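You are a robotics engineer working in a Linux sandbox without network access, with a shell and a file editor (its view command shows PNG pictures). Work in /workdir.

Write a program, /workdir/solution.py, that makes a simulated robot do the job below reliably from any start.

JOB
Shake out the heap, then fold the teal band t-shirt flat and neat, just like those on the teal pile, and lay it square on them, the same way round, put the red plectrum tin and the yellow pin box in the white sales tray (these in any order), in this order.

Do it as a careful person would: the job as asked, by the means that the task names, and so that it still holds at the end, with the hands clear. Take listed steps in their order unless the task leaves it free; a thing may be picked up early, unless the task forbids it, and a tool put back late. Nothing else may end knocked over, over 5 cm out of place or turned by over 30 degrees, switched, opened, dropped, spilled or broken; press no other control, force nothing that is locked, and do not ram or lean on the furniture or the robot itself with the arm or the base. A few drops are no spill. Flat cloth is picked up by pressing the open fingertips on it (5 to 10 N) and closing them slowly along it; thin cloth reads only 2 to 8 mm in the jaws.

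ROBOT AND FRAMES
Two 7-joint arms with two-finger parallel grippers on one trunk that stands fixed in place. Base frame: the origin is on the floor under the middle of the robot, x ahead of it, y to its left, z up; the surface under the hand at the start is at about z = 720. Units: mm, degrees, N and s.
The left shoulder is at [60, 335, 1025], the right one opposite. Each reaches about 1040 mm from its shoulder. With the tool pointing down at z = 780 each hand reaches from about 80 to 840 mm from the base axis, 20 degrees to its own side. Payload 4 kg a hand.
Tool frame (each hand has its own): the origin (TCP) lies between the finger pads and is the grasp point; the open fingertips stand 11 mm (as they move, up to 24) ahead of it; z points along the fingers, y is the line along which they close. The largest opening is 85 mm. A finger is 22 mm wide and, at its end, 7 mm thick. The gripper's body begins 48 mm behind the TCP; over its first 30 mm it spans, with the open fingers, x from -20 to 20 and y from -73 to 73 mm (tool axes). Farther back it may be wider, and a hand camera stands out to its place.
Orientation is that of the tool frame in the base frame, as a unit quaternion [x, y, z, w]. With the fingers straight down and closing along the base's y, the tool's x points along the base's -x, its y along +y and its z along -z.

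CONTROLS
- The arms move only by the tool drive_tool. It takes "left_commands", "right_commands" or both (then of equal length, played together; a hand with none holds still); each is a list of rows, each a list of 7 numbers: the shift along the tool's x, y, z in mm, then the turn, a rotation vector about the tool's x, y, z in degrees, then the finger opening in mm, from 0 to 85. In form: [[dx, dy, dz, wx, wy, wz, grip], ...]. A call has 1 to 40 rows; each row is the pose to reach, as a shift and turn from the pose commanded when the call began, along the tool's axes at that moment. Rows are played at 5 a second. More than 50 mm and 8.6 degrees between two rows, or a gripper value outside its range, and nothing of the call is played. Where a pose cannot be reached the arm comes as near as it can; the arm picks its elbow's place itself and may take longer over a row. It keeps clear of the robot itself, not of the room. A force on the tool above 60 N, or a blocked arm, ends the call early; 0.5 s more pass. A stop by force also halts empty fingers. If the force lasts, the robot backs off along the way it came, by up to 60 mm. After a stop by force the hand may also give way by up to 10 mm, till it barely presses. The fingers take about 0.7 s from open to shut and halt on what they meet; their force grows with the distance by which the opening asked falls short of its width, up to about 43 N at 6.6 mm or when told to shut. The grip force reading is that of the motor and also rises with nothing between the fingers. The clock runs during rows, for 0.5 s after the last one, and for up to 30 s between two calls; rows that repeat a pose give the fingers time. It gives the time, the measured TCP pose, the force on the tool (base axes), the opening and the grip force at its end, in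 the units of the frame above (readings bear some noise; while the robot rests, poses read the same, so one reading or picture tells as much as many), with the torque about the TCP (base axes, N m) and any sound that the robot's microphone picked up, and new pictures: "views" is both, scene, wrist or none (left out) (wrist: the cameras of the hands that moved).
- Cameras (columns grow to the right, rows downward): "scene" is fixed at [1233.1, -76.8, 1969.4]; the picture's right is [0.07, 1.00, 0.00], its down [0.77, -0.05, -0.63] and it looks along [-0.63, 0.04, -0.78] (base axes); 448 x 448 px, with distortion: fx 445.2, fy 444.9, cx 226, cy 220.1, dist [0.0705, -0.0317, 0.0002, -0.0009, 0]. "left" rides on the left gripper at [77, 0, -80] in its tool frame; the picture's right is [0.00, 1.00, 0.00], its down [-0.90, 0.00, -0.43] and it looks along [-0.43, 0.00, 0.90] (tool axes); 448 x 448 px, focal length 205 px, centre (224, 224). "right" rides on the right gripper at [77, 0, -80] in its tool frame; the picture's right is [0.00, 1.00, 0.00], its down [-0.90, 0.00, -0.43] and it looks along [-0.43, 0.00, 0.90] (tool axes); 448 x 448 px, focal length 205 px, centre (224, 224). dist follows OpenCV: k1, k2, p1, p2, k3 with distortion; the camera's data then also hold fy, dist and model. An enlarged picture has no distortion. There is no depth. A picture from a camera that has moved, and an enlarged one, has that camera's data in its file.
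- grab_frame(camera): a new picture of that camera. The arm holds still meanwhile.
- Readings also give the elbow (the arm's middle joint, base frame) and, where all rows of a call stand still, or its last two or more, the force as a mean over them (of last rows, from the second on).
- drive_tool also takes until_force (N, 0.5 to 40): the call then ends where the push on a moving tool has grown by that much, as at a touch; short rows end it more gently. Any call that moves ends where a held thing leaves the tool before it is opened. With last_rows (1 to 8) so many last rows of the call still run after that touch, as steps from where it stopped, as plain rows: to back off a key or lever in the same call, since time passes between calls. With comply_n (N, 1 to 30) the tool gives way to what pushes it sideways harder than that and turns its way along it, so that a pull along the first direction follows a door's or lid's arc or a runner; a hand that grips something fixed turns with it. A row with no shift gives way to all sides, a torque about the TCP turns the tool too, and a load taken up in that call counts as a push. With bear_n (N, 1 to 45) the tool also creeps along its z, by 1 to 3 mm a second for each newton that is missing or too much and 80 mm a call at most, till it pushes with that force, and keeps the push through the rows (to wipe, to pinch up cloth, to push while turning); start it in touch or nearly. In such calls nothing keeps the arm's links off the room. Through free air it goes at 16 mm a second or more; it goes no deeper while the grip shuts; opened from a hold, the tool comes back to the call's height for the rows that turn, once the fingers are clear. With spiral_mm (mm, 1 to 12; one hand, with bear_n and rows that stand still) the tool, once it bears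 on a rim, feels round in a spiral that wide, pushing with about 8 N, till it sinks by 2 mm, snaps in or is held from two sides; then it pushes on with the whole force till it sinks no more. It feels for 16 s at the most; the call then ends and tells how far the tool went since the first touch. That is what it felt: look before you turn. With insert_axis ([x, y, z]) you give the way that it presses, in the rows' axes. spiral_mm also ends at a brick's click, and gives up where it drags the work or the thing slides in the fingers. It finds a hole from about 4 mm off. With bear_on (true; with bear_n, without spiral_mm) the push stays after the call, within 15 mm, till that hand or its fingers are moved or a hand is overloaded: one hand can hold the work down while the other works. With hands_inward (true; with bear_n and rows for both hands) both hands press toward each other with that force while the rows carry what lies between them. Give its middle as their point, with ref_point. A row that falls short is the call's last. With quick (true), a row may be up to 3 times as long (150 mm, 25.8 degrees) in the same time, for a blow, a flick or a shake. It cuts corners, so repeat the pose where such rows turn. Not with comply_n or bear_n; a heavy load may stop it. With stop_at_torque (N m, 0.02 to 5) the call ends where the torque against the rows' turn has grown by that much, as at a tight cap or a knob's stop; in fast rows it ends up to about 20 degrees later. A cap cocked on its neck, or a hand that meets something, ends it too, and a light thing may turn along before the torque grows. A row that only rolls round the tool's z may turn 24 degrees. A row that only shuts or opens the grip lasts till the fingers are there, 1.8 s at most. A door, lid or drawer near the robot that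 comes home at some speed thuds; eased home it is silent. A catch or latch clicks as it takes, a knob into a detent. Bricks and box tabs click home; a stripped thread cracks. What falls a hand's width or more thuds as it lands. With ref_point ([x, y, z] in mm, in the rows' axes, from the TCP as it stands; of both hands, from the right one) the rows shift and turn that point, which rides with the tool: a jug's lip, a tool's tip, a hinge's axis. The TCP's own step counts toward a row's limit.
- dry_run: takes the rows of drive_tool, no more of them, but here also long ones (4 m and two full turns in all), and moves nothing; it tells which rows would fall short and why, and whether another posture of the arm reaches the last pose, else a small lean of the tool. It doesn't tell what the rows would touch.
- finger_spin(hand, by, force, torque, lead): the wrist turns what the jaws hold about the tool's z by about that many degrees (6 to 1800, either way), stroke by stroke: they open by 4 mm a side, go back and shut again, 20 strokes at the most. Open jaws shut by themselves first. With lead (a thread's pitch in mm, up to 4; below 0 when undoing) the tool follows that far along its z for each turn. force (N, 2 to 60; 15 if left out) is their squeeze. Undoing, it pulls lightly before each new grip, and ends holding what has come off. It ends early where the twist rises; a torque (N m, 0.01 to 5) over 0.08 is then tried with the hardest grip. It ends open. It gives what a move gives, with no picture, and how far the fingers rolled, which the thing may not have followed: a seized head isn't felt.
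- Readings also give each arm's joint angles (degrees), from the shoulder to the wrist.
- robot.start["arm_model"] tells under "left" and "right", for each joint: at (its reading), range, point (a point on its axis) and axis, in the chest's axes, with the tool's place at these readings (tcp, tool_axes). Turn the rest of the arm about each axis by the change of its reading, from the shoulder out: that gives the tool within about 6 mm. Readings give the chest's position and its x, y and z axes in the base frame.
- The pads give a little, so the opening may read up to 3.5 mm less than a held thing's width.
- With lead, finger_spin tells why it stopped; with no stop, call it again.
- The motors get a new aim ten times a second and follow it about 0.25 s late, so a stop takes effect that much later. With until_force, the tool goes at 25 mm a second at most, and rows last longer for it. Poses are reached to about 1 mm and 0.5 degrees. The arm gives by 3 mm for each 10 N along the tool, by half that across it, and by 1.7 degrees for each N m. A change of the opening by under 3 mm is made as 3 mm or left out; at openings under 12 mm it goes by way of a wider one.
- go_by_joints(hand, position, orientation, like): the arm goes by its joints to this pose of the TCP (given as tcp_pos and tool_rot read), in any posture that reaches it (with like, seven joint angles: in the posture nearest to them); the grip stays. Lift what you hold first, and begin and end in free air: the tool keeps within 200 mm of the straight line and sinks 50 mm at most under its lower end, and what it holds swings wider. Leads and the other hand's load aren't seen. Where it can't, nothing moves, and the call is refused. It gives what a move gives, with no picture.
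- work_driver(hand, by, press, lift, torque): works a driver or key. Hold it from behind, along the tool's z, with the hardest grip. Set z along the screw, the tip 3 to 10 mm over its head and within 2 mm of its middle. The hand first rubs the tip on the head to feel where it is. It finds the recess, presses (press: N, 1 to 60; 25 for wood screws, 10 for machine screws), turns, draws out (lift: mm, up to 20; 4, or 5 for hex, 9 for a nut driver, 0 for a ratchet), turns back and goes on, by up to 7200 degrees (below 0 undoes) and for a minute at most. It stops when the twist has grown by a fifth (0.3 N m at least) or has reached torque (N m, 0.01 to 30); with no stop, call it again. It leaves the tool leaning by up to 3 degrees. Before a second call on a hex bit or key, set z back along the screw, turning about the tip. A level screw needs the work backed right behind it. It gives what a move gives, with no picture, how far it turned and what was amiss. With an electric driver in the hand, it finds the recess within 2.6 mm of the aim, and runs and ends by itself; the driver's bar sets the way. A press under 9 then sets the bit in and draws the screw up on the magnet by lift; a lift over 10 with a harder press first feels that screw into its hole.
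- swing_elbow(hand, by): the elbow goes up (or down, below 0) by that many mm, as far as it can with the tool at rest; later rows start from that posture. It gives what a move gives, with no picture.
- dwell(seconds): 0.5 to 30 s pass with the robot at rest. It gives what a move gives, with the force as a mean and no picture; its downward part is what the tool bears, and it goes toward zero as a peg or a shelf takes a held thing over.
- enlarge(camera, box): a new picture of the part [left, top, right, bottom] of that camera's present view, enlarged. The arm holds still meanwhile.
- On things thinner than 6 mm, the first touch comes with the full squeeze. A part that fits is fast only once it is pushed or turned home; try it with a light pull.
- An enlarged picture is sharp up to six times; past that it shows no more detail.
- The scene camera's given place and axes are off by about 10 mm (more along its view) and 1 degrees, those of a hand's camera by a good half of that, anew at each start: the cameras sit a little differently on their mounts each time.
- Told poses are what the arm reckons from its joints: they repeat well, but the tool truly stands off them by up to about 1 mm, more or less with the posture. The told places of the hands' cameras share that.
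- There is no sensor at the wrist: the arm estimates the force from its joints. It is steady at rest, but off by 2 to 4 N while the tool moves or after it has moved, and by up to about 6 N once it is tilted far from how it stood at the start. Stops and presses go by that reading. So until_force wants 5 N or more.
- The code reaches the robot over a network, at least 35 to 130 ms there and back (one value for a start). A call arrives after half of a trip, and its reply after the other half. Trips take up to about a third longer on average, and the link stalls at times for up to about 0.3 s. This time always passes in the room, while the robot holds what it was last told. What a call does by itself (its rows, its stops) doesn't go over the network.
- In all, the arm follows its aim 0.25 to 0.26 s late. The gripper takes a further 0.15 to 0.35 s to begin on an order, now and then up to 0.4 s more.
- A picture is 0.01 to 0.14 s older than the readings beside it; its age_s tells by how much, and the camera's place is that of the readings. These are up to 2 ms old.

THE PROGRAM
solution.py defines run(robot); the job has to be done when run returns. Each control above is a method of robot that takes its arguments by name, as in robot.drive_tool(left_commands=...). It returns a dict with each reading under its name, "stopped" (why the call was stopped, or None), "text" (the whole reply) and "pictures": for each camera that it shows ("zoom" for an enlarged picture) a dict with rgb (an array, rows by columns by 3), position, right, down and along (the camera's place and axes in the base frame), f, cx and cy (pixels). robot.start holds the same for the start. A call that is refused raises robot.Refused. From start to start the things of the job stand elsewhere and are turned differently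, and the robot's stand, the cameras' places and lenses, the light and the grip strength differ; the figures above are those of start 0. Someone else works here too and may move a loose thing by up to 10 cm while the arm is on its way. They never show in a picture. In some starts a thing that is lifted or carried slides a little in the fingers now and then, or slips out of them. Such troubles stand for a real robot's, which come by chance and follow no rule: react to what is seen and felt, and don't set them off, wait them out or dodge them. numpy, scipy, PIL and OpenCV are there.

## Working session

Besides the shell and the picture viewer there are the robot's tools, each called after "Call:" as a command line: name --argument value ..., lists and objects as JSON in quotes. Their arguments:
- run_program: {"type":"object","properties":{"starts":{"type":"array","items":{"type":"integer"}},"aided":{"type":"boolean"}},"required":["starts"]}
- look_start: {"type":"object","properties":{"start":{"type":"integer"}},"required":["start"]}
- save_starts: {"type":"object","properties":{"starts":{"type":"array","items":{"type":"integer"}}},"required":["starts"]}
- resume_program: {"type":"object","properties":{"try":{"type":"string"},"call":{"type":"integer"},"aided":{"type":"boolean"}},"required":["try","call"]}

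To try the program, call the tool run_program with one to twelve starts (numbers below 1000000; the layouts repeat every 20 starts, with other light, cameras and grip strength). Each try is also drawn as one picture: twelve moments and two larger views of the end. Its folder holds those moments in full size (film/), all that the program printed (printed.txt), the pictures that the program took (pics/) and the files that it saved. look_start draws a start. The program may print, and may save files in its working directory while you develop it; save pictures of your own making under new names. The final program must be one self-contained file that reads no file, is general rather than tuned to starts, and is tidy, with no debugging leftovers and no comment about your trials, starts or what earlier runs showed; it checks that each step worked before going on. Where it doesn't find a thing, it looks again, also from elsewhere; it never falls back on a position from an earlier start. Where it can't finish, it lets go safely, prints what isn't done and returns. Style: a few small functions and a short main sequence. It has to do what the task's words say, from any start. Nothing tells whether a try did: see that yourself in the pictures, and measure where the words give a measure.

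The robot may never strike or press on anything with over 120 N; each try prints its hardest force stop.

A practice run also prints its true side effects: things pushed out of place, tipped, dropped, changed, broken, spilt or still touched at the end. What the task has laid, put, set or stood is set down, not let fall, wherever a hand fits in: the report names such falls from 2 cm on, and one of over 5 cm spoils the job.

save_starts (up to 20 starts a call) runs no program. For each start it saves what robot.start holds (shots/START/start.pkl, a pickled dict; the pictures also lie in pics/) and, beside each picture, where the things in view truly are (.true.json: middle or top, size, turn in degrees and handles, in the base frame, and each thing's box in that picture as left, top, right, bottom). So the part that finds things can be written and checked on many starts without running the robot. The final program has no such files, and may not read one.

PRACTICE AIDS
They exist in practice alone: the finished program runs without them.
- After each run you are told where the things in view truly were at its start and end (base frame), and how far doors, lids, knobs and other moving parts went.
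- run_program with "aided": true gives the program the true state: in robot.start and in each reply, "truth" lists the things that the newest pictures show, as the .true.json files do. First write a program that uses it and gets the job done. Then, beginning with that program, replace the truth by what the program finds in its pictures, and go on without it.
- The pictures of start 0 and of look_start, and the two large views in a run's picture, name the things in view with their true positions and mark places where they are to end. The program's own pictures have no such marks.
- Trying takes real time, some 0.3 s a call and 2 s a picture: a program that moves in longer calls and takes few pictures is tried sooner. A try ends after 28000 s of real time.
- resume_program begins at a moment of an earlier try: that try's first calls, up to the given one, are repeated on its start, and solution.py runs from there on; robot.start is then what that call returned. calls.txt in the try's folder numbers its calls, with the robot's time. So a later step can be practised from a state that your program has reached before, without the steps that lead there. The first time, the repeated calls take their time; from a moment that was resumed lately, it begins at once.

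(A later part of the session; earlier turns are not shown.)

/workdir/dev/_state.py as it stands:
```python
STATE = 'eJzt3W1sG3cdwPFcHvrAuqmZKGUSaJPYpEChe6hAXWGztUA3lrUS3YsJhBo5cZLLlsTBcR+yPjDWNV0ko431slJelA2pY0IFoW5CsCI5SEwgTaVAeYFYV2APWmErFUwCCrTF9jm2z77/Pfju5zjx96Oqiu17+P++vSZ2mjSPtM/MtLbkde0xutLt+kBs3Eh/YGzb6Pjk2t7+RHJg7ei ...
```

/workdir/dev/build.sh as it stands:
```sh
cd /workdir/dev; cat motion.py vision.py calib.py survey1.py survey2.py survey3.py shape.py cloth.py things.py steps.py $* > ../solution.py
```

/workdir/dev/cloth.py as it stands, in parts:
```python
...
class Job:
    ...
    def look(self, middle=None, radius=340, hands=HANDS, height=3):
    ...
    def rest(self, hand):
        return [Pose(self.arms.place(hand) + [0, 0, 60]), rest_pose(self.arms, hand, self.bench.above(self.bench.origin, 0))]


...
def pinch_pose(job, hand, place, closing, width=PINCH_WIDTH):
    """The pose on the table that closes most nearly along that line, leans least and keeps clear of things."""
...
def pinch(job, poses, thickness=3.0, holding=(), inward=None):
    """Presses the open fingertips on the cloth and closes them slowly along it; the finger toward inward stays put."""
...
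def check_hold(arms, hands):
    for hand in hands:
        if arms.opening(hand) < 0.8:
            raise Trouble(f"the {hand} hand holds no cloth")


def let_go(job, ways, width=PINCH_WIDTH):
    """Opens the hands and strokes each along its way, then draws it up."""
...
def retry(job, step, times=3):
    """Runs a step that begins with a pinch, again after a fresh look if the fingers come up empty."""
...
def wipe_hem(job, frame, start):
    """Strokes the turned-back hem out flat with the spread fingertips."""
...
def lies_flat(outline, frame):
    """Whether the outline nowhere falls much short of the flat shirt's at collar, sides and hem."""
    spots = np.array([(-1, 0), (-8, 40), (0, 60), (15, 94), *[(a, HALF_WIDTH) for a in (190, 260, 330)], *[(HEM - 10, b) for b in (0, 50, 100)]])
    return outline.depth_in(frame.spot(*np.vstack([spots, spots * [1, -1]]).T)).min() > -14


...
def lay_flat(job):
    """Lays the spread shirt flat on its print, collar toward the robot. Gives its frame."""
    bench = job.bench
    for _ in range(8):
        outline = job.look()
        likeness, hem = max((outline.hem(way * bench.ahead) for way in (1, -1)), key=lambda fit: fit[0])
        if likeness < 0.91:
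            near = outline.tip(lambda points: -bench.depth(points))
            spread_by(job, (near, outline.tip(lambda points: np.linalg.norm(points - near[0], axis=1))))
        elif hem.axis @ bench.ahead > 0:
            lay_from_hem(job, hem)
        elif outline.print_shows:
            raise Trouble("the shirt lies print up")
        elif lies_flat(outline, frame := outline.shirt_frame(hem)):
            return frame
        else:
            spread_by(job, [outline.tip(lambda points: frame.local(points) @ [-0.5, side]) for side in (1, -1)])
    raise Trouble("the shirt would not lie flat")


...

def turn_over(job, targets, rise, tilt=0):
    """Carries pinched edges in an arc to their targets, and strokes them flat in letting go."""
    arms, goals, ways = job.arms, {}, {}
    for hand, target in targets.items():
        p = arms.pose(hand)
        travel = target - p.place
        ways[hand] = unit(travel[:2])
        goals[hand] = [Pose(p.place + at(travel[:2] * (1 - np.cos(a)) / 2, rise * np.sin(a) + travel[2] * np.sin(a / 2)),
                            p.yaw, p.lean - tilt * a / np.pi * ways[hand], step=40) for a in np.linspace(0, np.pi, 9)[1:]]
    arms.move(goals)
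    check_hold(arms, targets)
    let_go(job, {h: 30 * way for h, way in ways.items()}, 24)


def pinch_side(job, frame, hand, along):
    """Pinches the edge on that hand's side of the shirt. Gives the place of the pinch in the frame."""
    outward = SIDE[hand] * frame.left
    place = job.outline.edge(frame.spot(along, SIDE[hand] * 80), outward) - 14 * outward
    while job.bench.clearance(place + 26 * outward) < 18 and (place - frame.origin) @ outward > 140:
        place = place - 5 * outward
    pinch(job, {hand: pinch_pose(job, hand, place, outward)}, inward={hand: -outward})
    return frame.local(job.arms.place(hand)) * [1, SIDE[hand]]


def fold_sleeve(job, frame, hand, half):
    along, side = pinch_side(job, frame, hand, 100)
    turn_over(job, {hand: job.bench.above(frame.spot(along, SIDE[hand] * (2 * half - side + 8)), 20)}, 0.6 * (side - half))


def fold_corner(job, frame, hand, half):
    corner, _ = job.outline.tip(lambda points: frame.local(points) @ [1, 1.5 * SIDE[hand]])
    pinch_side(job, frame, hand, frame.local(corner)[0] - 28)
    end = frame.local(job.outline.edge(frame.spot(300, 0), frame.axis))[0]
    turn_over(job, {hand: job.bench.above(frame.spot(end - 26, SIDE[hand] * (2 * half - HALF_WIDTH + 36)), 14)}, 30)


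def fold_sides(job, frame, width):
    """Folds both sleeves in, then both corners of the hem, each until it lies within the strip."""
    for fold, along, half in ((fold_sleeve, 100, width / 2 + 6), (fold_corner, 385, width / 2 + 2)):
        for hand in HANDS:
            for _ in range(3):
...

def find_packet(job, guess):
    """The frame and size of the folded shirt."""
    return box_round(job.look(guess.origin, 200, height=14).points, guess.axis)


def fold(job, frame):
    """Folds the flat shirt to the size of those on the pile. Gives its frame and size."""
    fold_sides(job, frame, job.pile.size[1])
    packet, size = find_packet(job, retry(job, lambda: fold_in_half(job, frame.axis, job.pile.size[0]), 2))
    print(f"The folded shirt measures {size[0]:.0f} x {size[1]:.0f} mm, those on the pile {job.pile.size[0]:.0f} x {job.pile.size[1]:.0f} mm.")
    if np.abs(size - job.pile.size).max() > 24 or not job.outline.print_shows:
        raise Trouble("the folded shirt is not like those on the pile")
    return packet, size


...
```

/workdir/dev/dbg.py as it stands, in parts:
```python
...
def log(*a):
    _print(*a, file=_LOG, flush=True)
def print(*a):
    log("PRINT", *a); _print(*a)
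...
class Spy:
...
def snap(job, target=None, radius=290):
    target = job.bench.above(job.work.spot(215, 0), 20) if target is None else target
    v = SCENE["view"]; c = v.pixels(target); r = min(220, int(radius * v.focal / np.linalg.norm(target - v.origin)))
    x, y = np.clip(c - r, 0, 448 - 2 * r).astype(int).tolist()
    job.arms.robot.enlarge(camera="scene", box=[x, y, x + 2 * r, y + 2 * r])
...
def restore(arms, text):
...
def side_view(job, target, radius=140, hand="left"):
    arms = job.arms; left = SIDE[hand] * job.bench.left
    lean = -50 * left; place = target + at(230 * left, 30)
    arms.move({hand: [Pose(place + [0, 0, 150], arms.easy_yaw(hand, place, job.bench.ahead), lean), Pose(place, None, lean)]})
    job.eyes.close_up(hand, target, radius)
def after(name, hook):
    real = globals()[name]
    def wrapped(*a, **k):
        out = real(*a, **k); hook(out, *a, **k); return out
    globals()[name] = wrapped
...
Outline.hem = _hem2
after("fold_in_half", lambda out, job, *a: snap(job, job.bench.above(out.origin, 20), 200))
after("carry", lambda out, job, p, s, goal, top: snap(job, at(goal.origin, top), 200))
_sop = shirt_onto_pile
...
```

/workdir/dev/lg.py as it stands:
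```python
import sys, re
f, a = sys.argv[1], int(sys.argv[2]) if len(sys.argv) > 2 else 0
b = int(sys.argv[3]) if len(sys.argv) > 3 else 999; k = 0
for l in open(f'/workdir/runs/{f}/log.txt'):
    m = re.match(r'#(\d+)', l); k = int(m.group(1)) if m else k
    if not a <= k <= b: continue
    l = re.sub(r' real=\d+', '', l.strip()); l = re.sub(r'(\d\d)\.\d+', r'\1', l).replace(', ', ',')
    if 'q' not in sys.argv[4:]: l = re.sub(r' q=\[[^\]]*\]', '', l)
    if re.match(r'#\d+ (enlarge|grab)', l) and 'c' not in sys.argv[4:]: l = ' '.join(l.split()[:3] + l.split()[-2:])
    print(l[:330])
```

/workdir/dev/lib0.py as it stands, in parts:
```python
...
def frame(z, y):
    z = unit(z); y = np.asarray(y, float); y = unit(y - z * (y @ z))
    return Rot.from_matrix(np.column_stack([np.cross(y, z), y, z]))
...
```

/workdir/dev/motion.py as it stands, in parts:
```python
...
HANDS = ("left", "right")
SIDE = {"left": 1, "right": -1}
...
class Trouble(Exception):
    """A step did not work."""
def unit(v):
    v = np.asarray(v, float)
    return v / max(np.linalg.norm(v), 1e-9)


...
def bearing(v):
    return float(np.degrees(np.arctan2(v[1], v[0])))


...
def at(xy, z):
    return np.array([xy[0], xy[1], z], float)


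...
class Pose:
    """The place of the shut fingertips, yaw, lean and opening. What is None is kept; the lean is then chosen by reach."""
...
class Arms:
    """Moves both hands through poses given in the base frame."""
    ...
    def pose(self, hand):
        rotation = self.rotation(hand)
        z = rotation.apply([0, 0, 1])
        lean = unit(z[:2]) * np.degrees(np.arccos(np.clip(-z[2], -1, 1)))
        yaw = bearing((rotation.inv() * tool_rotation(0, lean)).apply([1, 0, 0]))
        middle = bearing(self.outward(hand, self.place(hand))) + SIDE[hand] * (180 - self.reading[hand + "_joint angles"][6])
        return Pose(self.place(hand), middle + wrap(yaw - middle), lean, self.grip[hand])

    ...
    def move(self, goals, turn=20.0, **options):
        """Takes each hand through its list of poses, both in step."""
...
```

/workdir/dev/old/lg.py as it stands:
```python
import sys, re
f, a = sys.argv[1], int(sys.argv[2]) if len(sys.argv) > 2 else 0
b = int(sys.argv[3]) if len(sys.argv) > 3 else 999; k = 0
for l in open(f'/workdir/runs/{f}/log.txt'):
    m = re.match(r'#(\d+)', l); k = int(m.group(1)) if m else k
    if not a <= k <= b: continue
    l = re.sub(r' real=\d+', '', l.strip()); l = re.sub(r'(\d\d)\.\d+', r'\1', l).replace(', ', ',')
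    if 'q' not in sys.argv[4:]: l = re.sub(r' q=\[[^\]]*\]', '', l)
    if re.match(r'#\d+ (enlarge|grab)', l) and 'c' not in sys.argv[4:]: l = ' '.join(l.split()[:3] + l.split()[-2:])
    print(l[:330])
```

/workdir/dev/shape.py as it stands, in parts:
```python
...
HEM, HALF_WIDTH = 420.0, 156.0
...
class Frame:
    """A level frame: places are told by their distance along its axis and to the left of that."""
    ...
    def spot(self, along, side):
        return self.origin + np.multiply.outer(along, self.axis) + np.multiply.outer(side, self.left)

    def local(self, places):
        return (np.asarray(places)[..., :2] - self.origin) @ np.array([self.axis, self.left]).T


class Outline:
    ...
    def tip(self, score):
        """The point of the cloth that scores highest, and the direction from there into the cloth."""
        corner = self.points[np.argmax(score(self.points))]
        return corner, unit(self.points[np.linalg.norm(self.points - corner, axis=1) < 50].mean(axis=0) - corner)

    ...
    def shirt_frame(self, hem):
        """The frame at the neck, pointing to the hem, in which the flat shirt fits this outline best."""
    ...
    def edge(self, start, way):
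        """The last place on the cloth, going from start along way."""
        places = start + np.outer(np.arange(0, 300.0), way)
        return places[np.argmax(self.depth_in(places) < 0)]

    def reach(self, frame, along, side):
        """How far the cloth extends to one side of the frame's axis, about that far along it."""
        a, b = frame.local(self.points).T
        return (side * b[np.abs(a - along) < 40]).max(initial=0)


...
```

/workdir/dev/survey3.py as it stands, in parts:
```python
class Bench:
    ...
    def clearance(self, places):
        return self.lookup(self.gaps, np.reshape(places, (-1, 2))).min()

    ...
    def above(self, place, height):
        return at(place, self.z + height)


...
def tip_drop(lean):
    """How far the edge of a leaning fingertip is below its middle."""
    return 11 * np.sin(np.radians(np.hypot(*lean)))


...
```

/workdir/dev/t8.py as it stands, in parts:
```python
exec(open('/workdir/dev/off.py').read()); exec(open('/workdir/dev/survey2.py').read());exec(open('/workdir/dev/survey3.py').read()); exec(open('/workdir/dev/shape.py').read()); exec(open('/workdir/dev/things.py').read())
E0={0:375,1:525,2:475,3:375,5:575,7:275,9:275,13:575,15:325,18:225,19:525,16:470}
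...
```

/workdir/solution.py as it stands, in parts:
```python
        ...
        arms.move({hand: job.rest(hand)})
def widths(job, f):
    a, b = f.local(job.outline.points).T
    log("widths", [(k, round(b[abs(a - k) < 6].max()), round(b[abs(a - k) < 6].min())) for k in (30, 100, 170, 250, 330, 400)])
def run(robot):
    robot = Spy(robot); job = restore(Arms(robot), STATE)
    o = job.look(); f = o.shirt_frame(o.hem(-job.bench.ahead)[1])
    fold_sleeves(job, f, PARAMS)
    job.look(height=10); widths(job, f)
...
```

View /workdir/v/b.png

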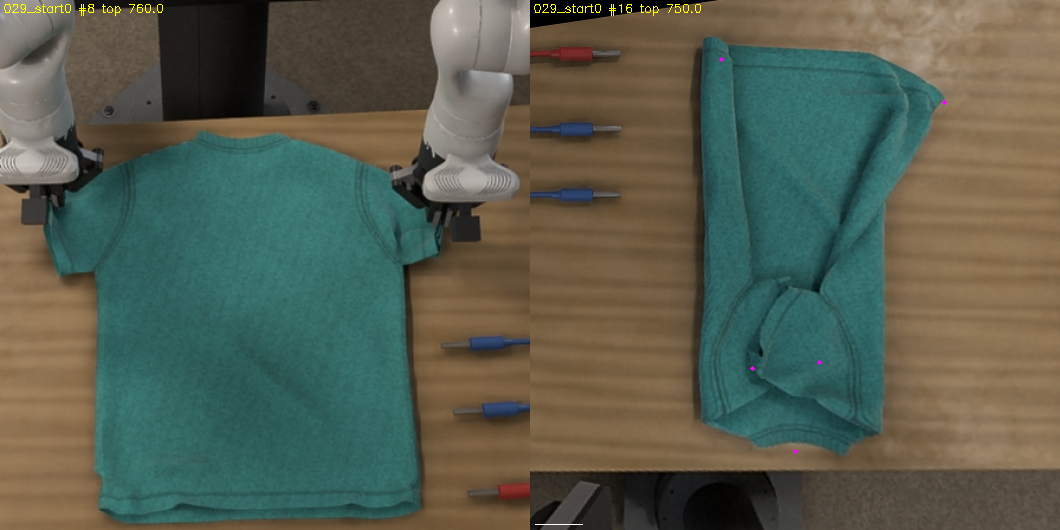

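```bash
cd /workdir; python - <<'E'
p='dev/cloth.py'; s=open(p).read()
a=s.index("def turn_over"); b=s.index("def find_packet")
s=s[:a]+'''def turn_over(job, targets, rise, tilt=0):
    """Carries pinched edges in an arc to their targets, and strokes them flat in letting go."""
    arms, goals, ways = job.arms, {}, {}
    for hand, target in targets.items():
        p = arms.pose(hand)
        travel = target - p.place
        ways[hand] = unit(travel[:2])
        goals[hand] = [Pose(p.place + at(travel[:2] * (1 - np.cos(a)) / 2, rise * np.sin(a) + travel[2] * np.sin(a / 2)),
                            p.yaw, p.lean - tilt * a / np.pi * ways[hand], step=40) for a in np.linspace(0, np.pi, 9)[1:]]
    arms.move(goals)
    check_hold(arms, targets)
    let_go(job, {h: 30 * way for h, way in ways.items()}, 24)


def pinch_sides(job, frame, places):
    """Pinches the shirt's side edges at these places, or further in where things lie close. Gives where, in the frame."""
    poses = {}
    for hand, place in places.items():
        outward = SIDE[hand] * frame.left
        while job.bench.clearance(place + 12 * outward) < 18 and (place - frame.origin) @ outward > 150:
            place = place - 5 * outward
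        poses[hand] = pinch_pose(job, hand, place - 14 * outward, outward)
    pinch(job, poses, 6, inward={h: -SIDE[h] * frame.left for h in places})
    return {h: frame.local(job.arms.place(h)) * [1, SIDE[h]] for h in places}


def fold_sleeves(job, frame, half):
    """Draws both sleeves out and folds them in, each a little toward the collar, which turns the whole side over."""
    tips = {h: job.outline.tip(lambda points: frame.local(points) @ [0, SIDE[h]])[0] for h in HANDS}
    held = {h: (along, 220 - 0.5 * max(0, along - 85)) for h, (along, _) in pinch_sides(job, frame, tips).items()}
    job.arms.move({h: [Pose(job.arms.place(h) + [0, 0, 15]), Pose(job.bench.above(frame.spot(along, SIDE[h] * side), 20), step=15)]
                   for h, (along, side) in held.items()})
    check_hold(job.arms, HANDS)
    for hand, (along, side) in held.items():
        turn_over(job, {hand: job.bench.above(frame.spot(along - 27, SIDE[hand] * (2 * half - side + 28)), 25)}, 85)
        job.arms.move({hand: job.rest(hand)})


def fold_corner(job, frame, hand, half):
    corner, _ = job.outline.tip(lambda points: frame.local(points) @ [0.5, SIDE[hand]])
    pinch_sides(job, frame, {hand: job.outline.edge(frame.spot(frame.local(corner)[0] - 18, 0), SIDE[hand] * frame.left)})
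    turn_over(job, {hand: job.bench.above(frame.spot(HEM - 26, SIDE[hand] * (2 * half - HALF_WIDTH + 46)), 14)}, 30)


def fold_sides(job, frame, half):
    """Folds both sides in, then any corner of the hem that has stayed out."""
    fold_sleeves(job, frame, half)
    for _ in range(4):
        outline = job.look(height=10)
        out = [h for h in HANDS if outline.reach(frame, 370, SIDE[h]) > half + 28]
        if max(outline.reach(frame, 100, SIDE[h]) for h in HANDS) > half + 28:
            break
        if not out:
            return
        fold_corner(job, frame, out[0], half)
    raise Trouble("the sides would not stay folded")


def fold_in_half(job, frame, length):
    """Folds the collar over onto the hem, after drawing the strip nearer if that is far off."""
    arms, outline, poses = job.arms, job.outline, {}
    ends = [np.mean([outline.edge(frame.spot(along, 0), side * frame.left) for side in (1, -1)], axis=0) for along in (60, 380)]
    strip = Frame(ends[0], ends[1] - ends[0])
    hem = strip.local(outline.edge(strip.origin, strip.axis))[0]
    for hand in HANDS:
        place = outline.edge(strip.spot(0, SIDE[hand] * 76), -strip.axis) + 14 * strip.axis
        lean = -15 * SIDE[hand] * strip.left
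        poses[hand] = Pose(job.bench.above(place, tip_drop(lean)), bearing(strip.axis) + SIDE[hand] * 270, lean, 40)
    pinch(job, poses, 6, inward={h: strip.axis for h in HANDS})
    span = max(np.linalg.norm(strip.spot(hem, SIDE[h] * 150) - arms.shoulder[h][:2]) for h in HANDS)
    pull = max(0, min(span - 660, 140, strip.origin @ strip.axis - 330))
    arms.move({h: [Pose(arms.place(h) - at(pull * strip.axis, -6), p.yaw, p.lean, step=25)] for h, p in poses.items()})
    end = hem - pull + 2 * (length - 214)
    turn_over(job, {h: job.bench.above(strip.spot(end, strip.local(arms.place(h))[1] + 6 * SIDE[h]), 24) for h in HANDS}, 65, 20)
    return Frame(strip.spot(hem - pull - length / 2, 0), strip.axis)


'''+s[b:]
s=s.replace('''    fold_sides(job, frame, job.pile.size[1])
    packet, size = find_packet(job, retry(job, lambda: fold_in_half(job, frame.axis, job.pile.size[0]), 2))''','''    fold_sides(job, frame, job.pile.size[1] / 2)
    packet, size = find_packet(job, retry(job, lambda: fold_in_half(job, frame, job.pile.size[0]), 2))''')
s=s.replace('''        elif lies_flat(outline, frame := outline.shirt_frame(hem)):
            return frame
''','''        elif lies_flat(outline, frame := outline.shirt_frame(hem)):
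            return frame
        elif 340 < frame.local(hem.origin)[0] < HEM - 12:
            wipe_hem(job, frame, frame.local(hem.origin)[0] - 62)
''')
open(p,'w').write(s)
p='dev/shape.py'; s=open(p).read()
s=s.replace("np.arange(0, 300.0)","np.arange(0, 450.0)")
open(p,'w').write(s)
p='dev/dbg.py'; s=open(p).read()
s=s.replace('''after("fold_in_half", lambda out, job, *a: snap(job, job.bench.above(out.origin, 20), 200))
''','''def widths(job, f):
    a, b = f.local(job.outline.points).T
    log("widths", [(k, round(b[abs(a - k) < 6].max(initial=0)), round(b[abs(a - k) < 6].min(initial=0))) for k in (30, 100, 170, 250, 330, 400)], round(a.min()), round(a.max()))
after("fold_sides", lambda out, job, f, *a: widths(job, f))
after("pinch_sides", lambda out, *a: log("pinched", [v.round() for v in out.values()]))
after("find_packet", lambda out, job, *a: side_view(job, job.bench.above(out[0].origin, 15), 150))
''')
open(p,'w').write(s)
E
cat > dev/e3.py <<'E'
def run(robot):
    robot = Spy(robot); job = restore(Arms(robot), STATE)
    try: fold(job, lay_flat(job))
    except Trouble as t: print("GAVE UP", t)
E
sh dev/build.sh dbg.py _state.py e3.py
```

```text
(no output)
```

Call:
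resume_program --try "runs/027_start0" --call 63 --aided true

```text
start 0: the program ran to its end; ended at 194 s after 43 calls; force stops 0; side effects: none; picture: runs/030_start0/film.png
truly, at the start (base frame, mm): teal band t-shirt middle [496.0, 383.0, 751.0], its own corners (two of the hem, then the upper outer ends) [[521.0, 320.0, 722.0], [497.0, 374.0, 721.0], [577.0, 446.0, 721.0], [444.0, 307.0, 721.0]], the middle of its top edge [472.0, 482.0, 722.0], 20% lying open; red plectrum tin middle [440.0, -403.0, 758.0], turned -90.0 degrees; tray top [446.0, -507.0, 752.0], turned -90.0 degrees; yellow pin box middle [443.0, -335.0, 759.0], turned -90.0 degrees; folded teal t-shirt middle [610.0, -447.0, 800.0], turned -90.0 degrees; folded teal t-shirt middle [617.0, -441.0, 779.0], turned -89.0 degrees; folded teal t-shirt middle [610.0, -450.0, 758.0], turned -92.0 degrees; black merch board middle [564.0, -446.0, 734.0], turned -90.0 degrees; white sales tray middle [446.0, -507.0, 756.0], turned -90.0 degrees; blue lead plug middle [670.0, 247.0, 727.0], turned -178.0 degrees; blue lead plug middle [740.0, 247.0, 727.0], turned -1.0 degrees; blue jack lead middle [706.0, 400.0, 724.0]; red lead plug middle [820.0, 247.0, 727.0], turned -1.0 degrees
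truly, at the end (base frame, mm): teal band t-shirt middle [636.0, 7.0, 733.0], its own corners (two of the hem, then the upper outer ends) [[699.0, 27.0, 725.0], [716.0, -104.0, 731.0], [652.0, 25.0, 725.0], [666.0, -22.0, 730.0]], the middle of its top edge [743.0, -1.0, 726.0], 29% lying open; red plectrum tin middle [440.0, -403.0, 758.0], turned -90.0 degrees; tray top [446.0, -507.0, 752.0], turned -90.0 degrees; yellow pin box middle [443.0, -335.0, 759.0], turned -90.0 degrees; blue lead plug middle [670.0, 247.0, 727.0], turned -178.0 degrees; blue lead plug middle [740.0, 247.0, 727.0], turned -1.0 degrees; blue jack lead middle [706.0, 400.0, 724.0]; red lead plug middle [820.0, 247.0, 727.0], turned -1.0 degrees; red lead plug middle [880.0, 247.0, 727.0], turned -178.0 degrees; red jack lead middle [851.0, 398.0, 724.0]; cable tester middle [990.0, 260.0, 740.0], turned -90.0 degrees; folded teal t-shirt middle [610.0, -447.0, 800.0], turned -90.0 degrees; folded teal t-shirt middle [617.0, -442.0, 779.0], turned -89.0 degrees; folded teal t-shirt middle [610.0, -450.0, 758.0], turned -92.0 degrees; black merch board middle [564.0, -446.0, 734.0], turned -90.0 degrees
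The folded shirt measures 204 x 203 mm, those on the pile 209 x 176 mm.
GAVE UP the folded shirt is not like those on the pile
```

```bash
cd /workdir; python dev/show.py 030_start0 3 530 1; grep -E "^(pinched|widths|box)" runs/030_start0/log.txt; python dev/lg.py 030_start0 14 40 c | grep -v "enlarge right" | cut -c1-170
```

```text
pinched [array([112., 172.]), array([ 85., 197.])]
pinched [array([333., 113.])]
pinched [array([404., 114.])]
widths [(30, 78, -87), (100, 88, -109), (170, 96, -99), (250, 106, -90), (330, 94, -82), (400, 74, -70)] 11 442
box [638.  10.] 2.2 [204. 203.]
#14 t=141 n=5 l [537,147,1140] F[-1.2,-0.7,-0.8] o=85 r [533,-140,1139] F[0.7,-1.0,0.8] o=85 @fold/fold_sides/look
#15 enlarge left [[820,67,727],[753,-151,730],[479,59,747],[489,-12,733]] [402,12,722] 0.58 753 @fold/fold_sides/look
#17 t=144 n=8 l [438,453,1123] F[-0.8,0.1,-0.2] o=85 r [734,-122,749] F[0.2,-0.7,0.6] o=36 @fold/fold_sides/fold_corner/pinch_sides/pinch
#18 t=145 n=3 r [735,-121,744] F[-1.6,-2.1,5.3] o=36 @fold/fold_sides/fold_corner/pinch_sides/pinch
#19 t=148 n=9 r [737,-107,745] F[-0.9,-3.5,9.2] o=4.0 @fold/fold_sides/fold_corner/pinch_sides/pinch
pinched [array([333.,113.])]
#20 t=150 n=8 r [792,-64,750] F[-1.2,-2.1,2.8] o=4.0 @fold/fold_sides/fold_corner/turn_over
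#21 t=154 n=8 r [813,-46,822] F[1.6,-0.8,-0.8] o=24 @fold/fold_sides/fold_corner/turn_over/let_go
#22 t=157 n=5 l [537,149,1140] F[0.7,0.1,-0.4] o=85 r [534,-140,1141] F[-0.3,0.3,0.1] o=85 @fold/fold_sides/look
#23 enlarge left [[832,113,727],[831,-68,723],[523,43,740],[520,-26,733]] [428,-18,722] 0.57 751 @fold/fold_sides/look
#25 t=160 n=8 l [809,131,750] F[-0.9,0.3,0.6] o=36 r [437,-542,1123] F[-0.9,-3.3,-0.1] o=85 @fold/fold_sides/fold_corner/pinch_sides/pinch
#26 t=161 n=3 l [811,130,746] F[-2.3,0.5,5.3] o=36 @fold/fold_sides/fold_corner/pinch_sides/pinch
#27 t=164 n=9 l [811,116,748] F[0.5,2.0,8.2] o=4.8 @fold/fold_sides/fold_corner/pinch_sides/pinch
pinched [array([404.,114.])]
#28 t=166 n=8 l [797,67,751] F[0.0,1.4,3.1] o=4.8 @fold/fold_sides/fold_corner/turn_over
#29 t=169 n=8 l [788,38,824] F[-1.6,0.5,0.4] o=24 @fold/fold_sides/fold_corner/turn_over/let_go
#30 t=171 n=5 l [536,147,1141] F[-0.2,-0.3,-0.8] o=85 r [533,-137,1141] F[0.4,1.6,0.4] o=85 @fold/fold_sides/look
#31 enlarge left [[815,26,732],[824,-79,722],[524,43,741],[520,-25,733]] [429,-18,722] 0.52 756 @fold/fold_sides/look
widths [(30,78,-87),(100,88,-109),(170,96,-99),(250,106,-90),(330,94,-82),(400,74,-70)] 11 442
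#33 t=174 n=6 l [444,83,753] F[0.3,-0.4,-1.6] o=39 r [460,-81,753] F[-1.2,-1.3,0.5] o=39 @fold/fold_in_half/pinch
#34 t=175 n=3 l [446,82,746] F[0.8,1.3,7.4] o=40 r [460,-81,747] F[-0.9,-0.9,6.5] o=40 @fold/fold_in_half/pinch
#35 t=178 n=9 l [461,81,749] F[-3.0,-1.3,7.9] o=2.4 r [478,-79,749] F[-2.2,0.4,8.0] o=4.0 @fold/fold_in_half/pinch
#36 t=180 n=6 l [323,80,751] F[-0.5,0.0,0.0] o=2.4 r [339,-83,752] F[1.1,-0.7,0.9] o=4.0 @fold/fold_in_half
#37 t=184 n=14 l [697,94,765] F[-0.1,-2.7,-0.4] o=2.4 r [699,-85,765] F[-0.3,1.1,1.1] o=4.0 @fold/fold_in_half/turn_over
#38 t=187 n=8 l [725,96,840] F[-0.6,-0.7,-0.5] o=24 r [727,-86,840] F[0.6,0.0,0.5] o=24 @fold/fold_in_half/turn_over/let_go
#39 t=191 n=7 l [535,139,1017] F[-0.8,0.3,-1.4] o=85 r [535,-131,1018] F[1.0,0.3,-0.8] o=85 @fold/find_packet/look
#40 enlarge left [[699,27,725],[716,-104,731],[652,25,725],[666,-22,730]] [743,-1.0,726] 0.29 755 @fold/find_packet/look
```

View /workdir/v/b.png

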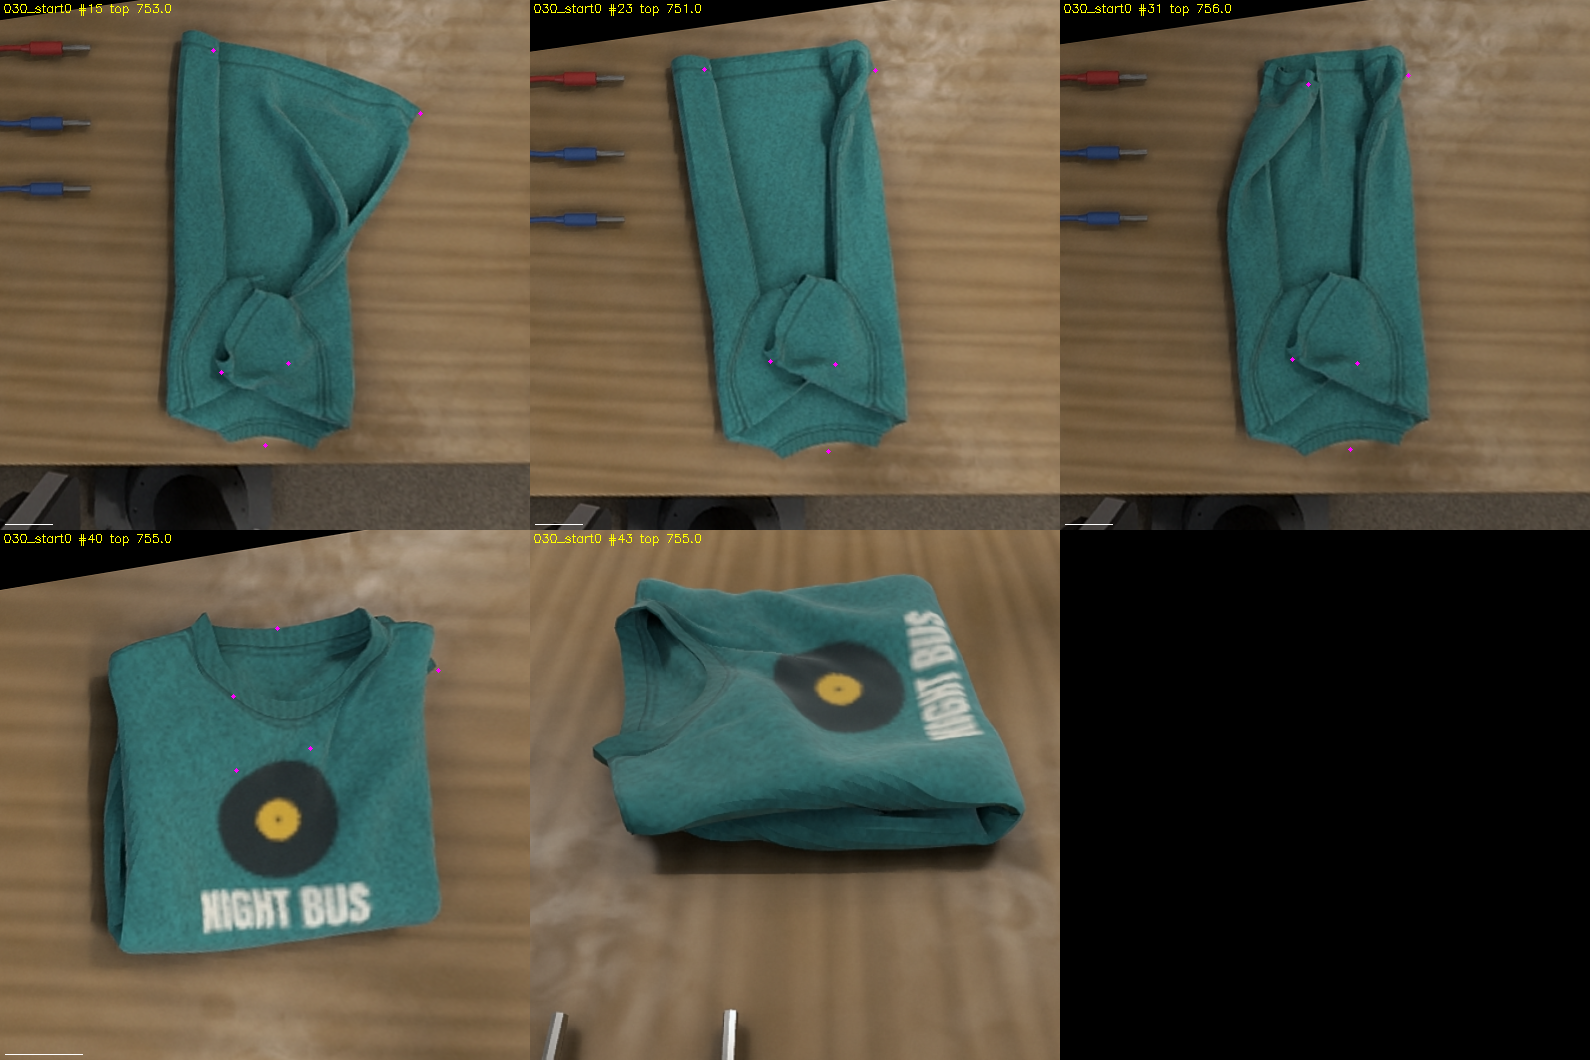

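```bash
cd /workdir && ls && ls dev && wc -l dev/*.py && cat dev/build.sh
```

```text
dev
pics
runs
shots
solution.py
start0
tmp
v
_p.py
_state.py
build.sh
calib.py
cloth.py
dbg.py
dry.py
dry2.py
e1.py
e2.py
e3.py
e4.py
e5.py
e6.py
e7.py
e8.py
e9.py
fake.py
lefts.sh
lg.py
lib0.py
mont.py
motion.py
off.py
old
ortho.py
pm.py
shape.py
show.py
state.py
steps.py
survey1.py
survey2.py
survey3.py
t1.py
t2.py
t3.py
t4.py
t5.py
t6.py
t7.py
t8.py
things.py
vis.py
vision.py
     1 dev/_p.py
     1 dev/_state.py
    41 dev/calib.py
   384 dev/cloth.py
    95 dev/dbg.py
    66 dev/dry.py
    17 dev/dry2.py
    14 dev/e1.py
     6 dev/e2.py
     4 dev/e3.py
    86 dev/e4.py
    27 dev/e5.py
    24 dev/e6.py
    13 dev/e7.py
    34 dev/e8.py
    23 dev/e9.py
    35 dev/fake.py
    10 dev/lg.py
    70 dev/lib0.py
    14 dev/mont.py
   167 dev/motion.py
    15 dev/off.py
    13 dev/ortho.py
     8 dev/pm.py
    98 dev/shape.py
    24 dev/show.py
     2 dev/state.py
   195 dev/steps.py
    16 dev/survey1.py
    38 dev/survey2.py
    91 dev/survey3.py
    13 dev/t1.py
    10 dev/t2.py
    13 dev/t3.py
    27 dev/t4.py
     7 dev/t5.py
    19 dev/t6.py
    12 dev/t7.py
    10 dev/t8.py
    57 dev/things.py
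    22 dev/vis.py
   127 dev/vision.py
  1949 total
cd /workdir/dev; cat motion.py vision.py calib.py survey1.py survey2.py survey3.py shape.py cloth.py things.py steps.py $* > ../solution.py
```

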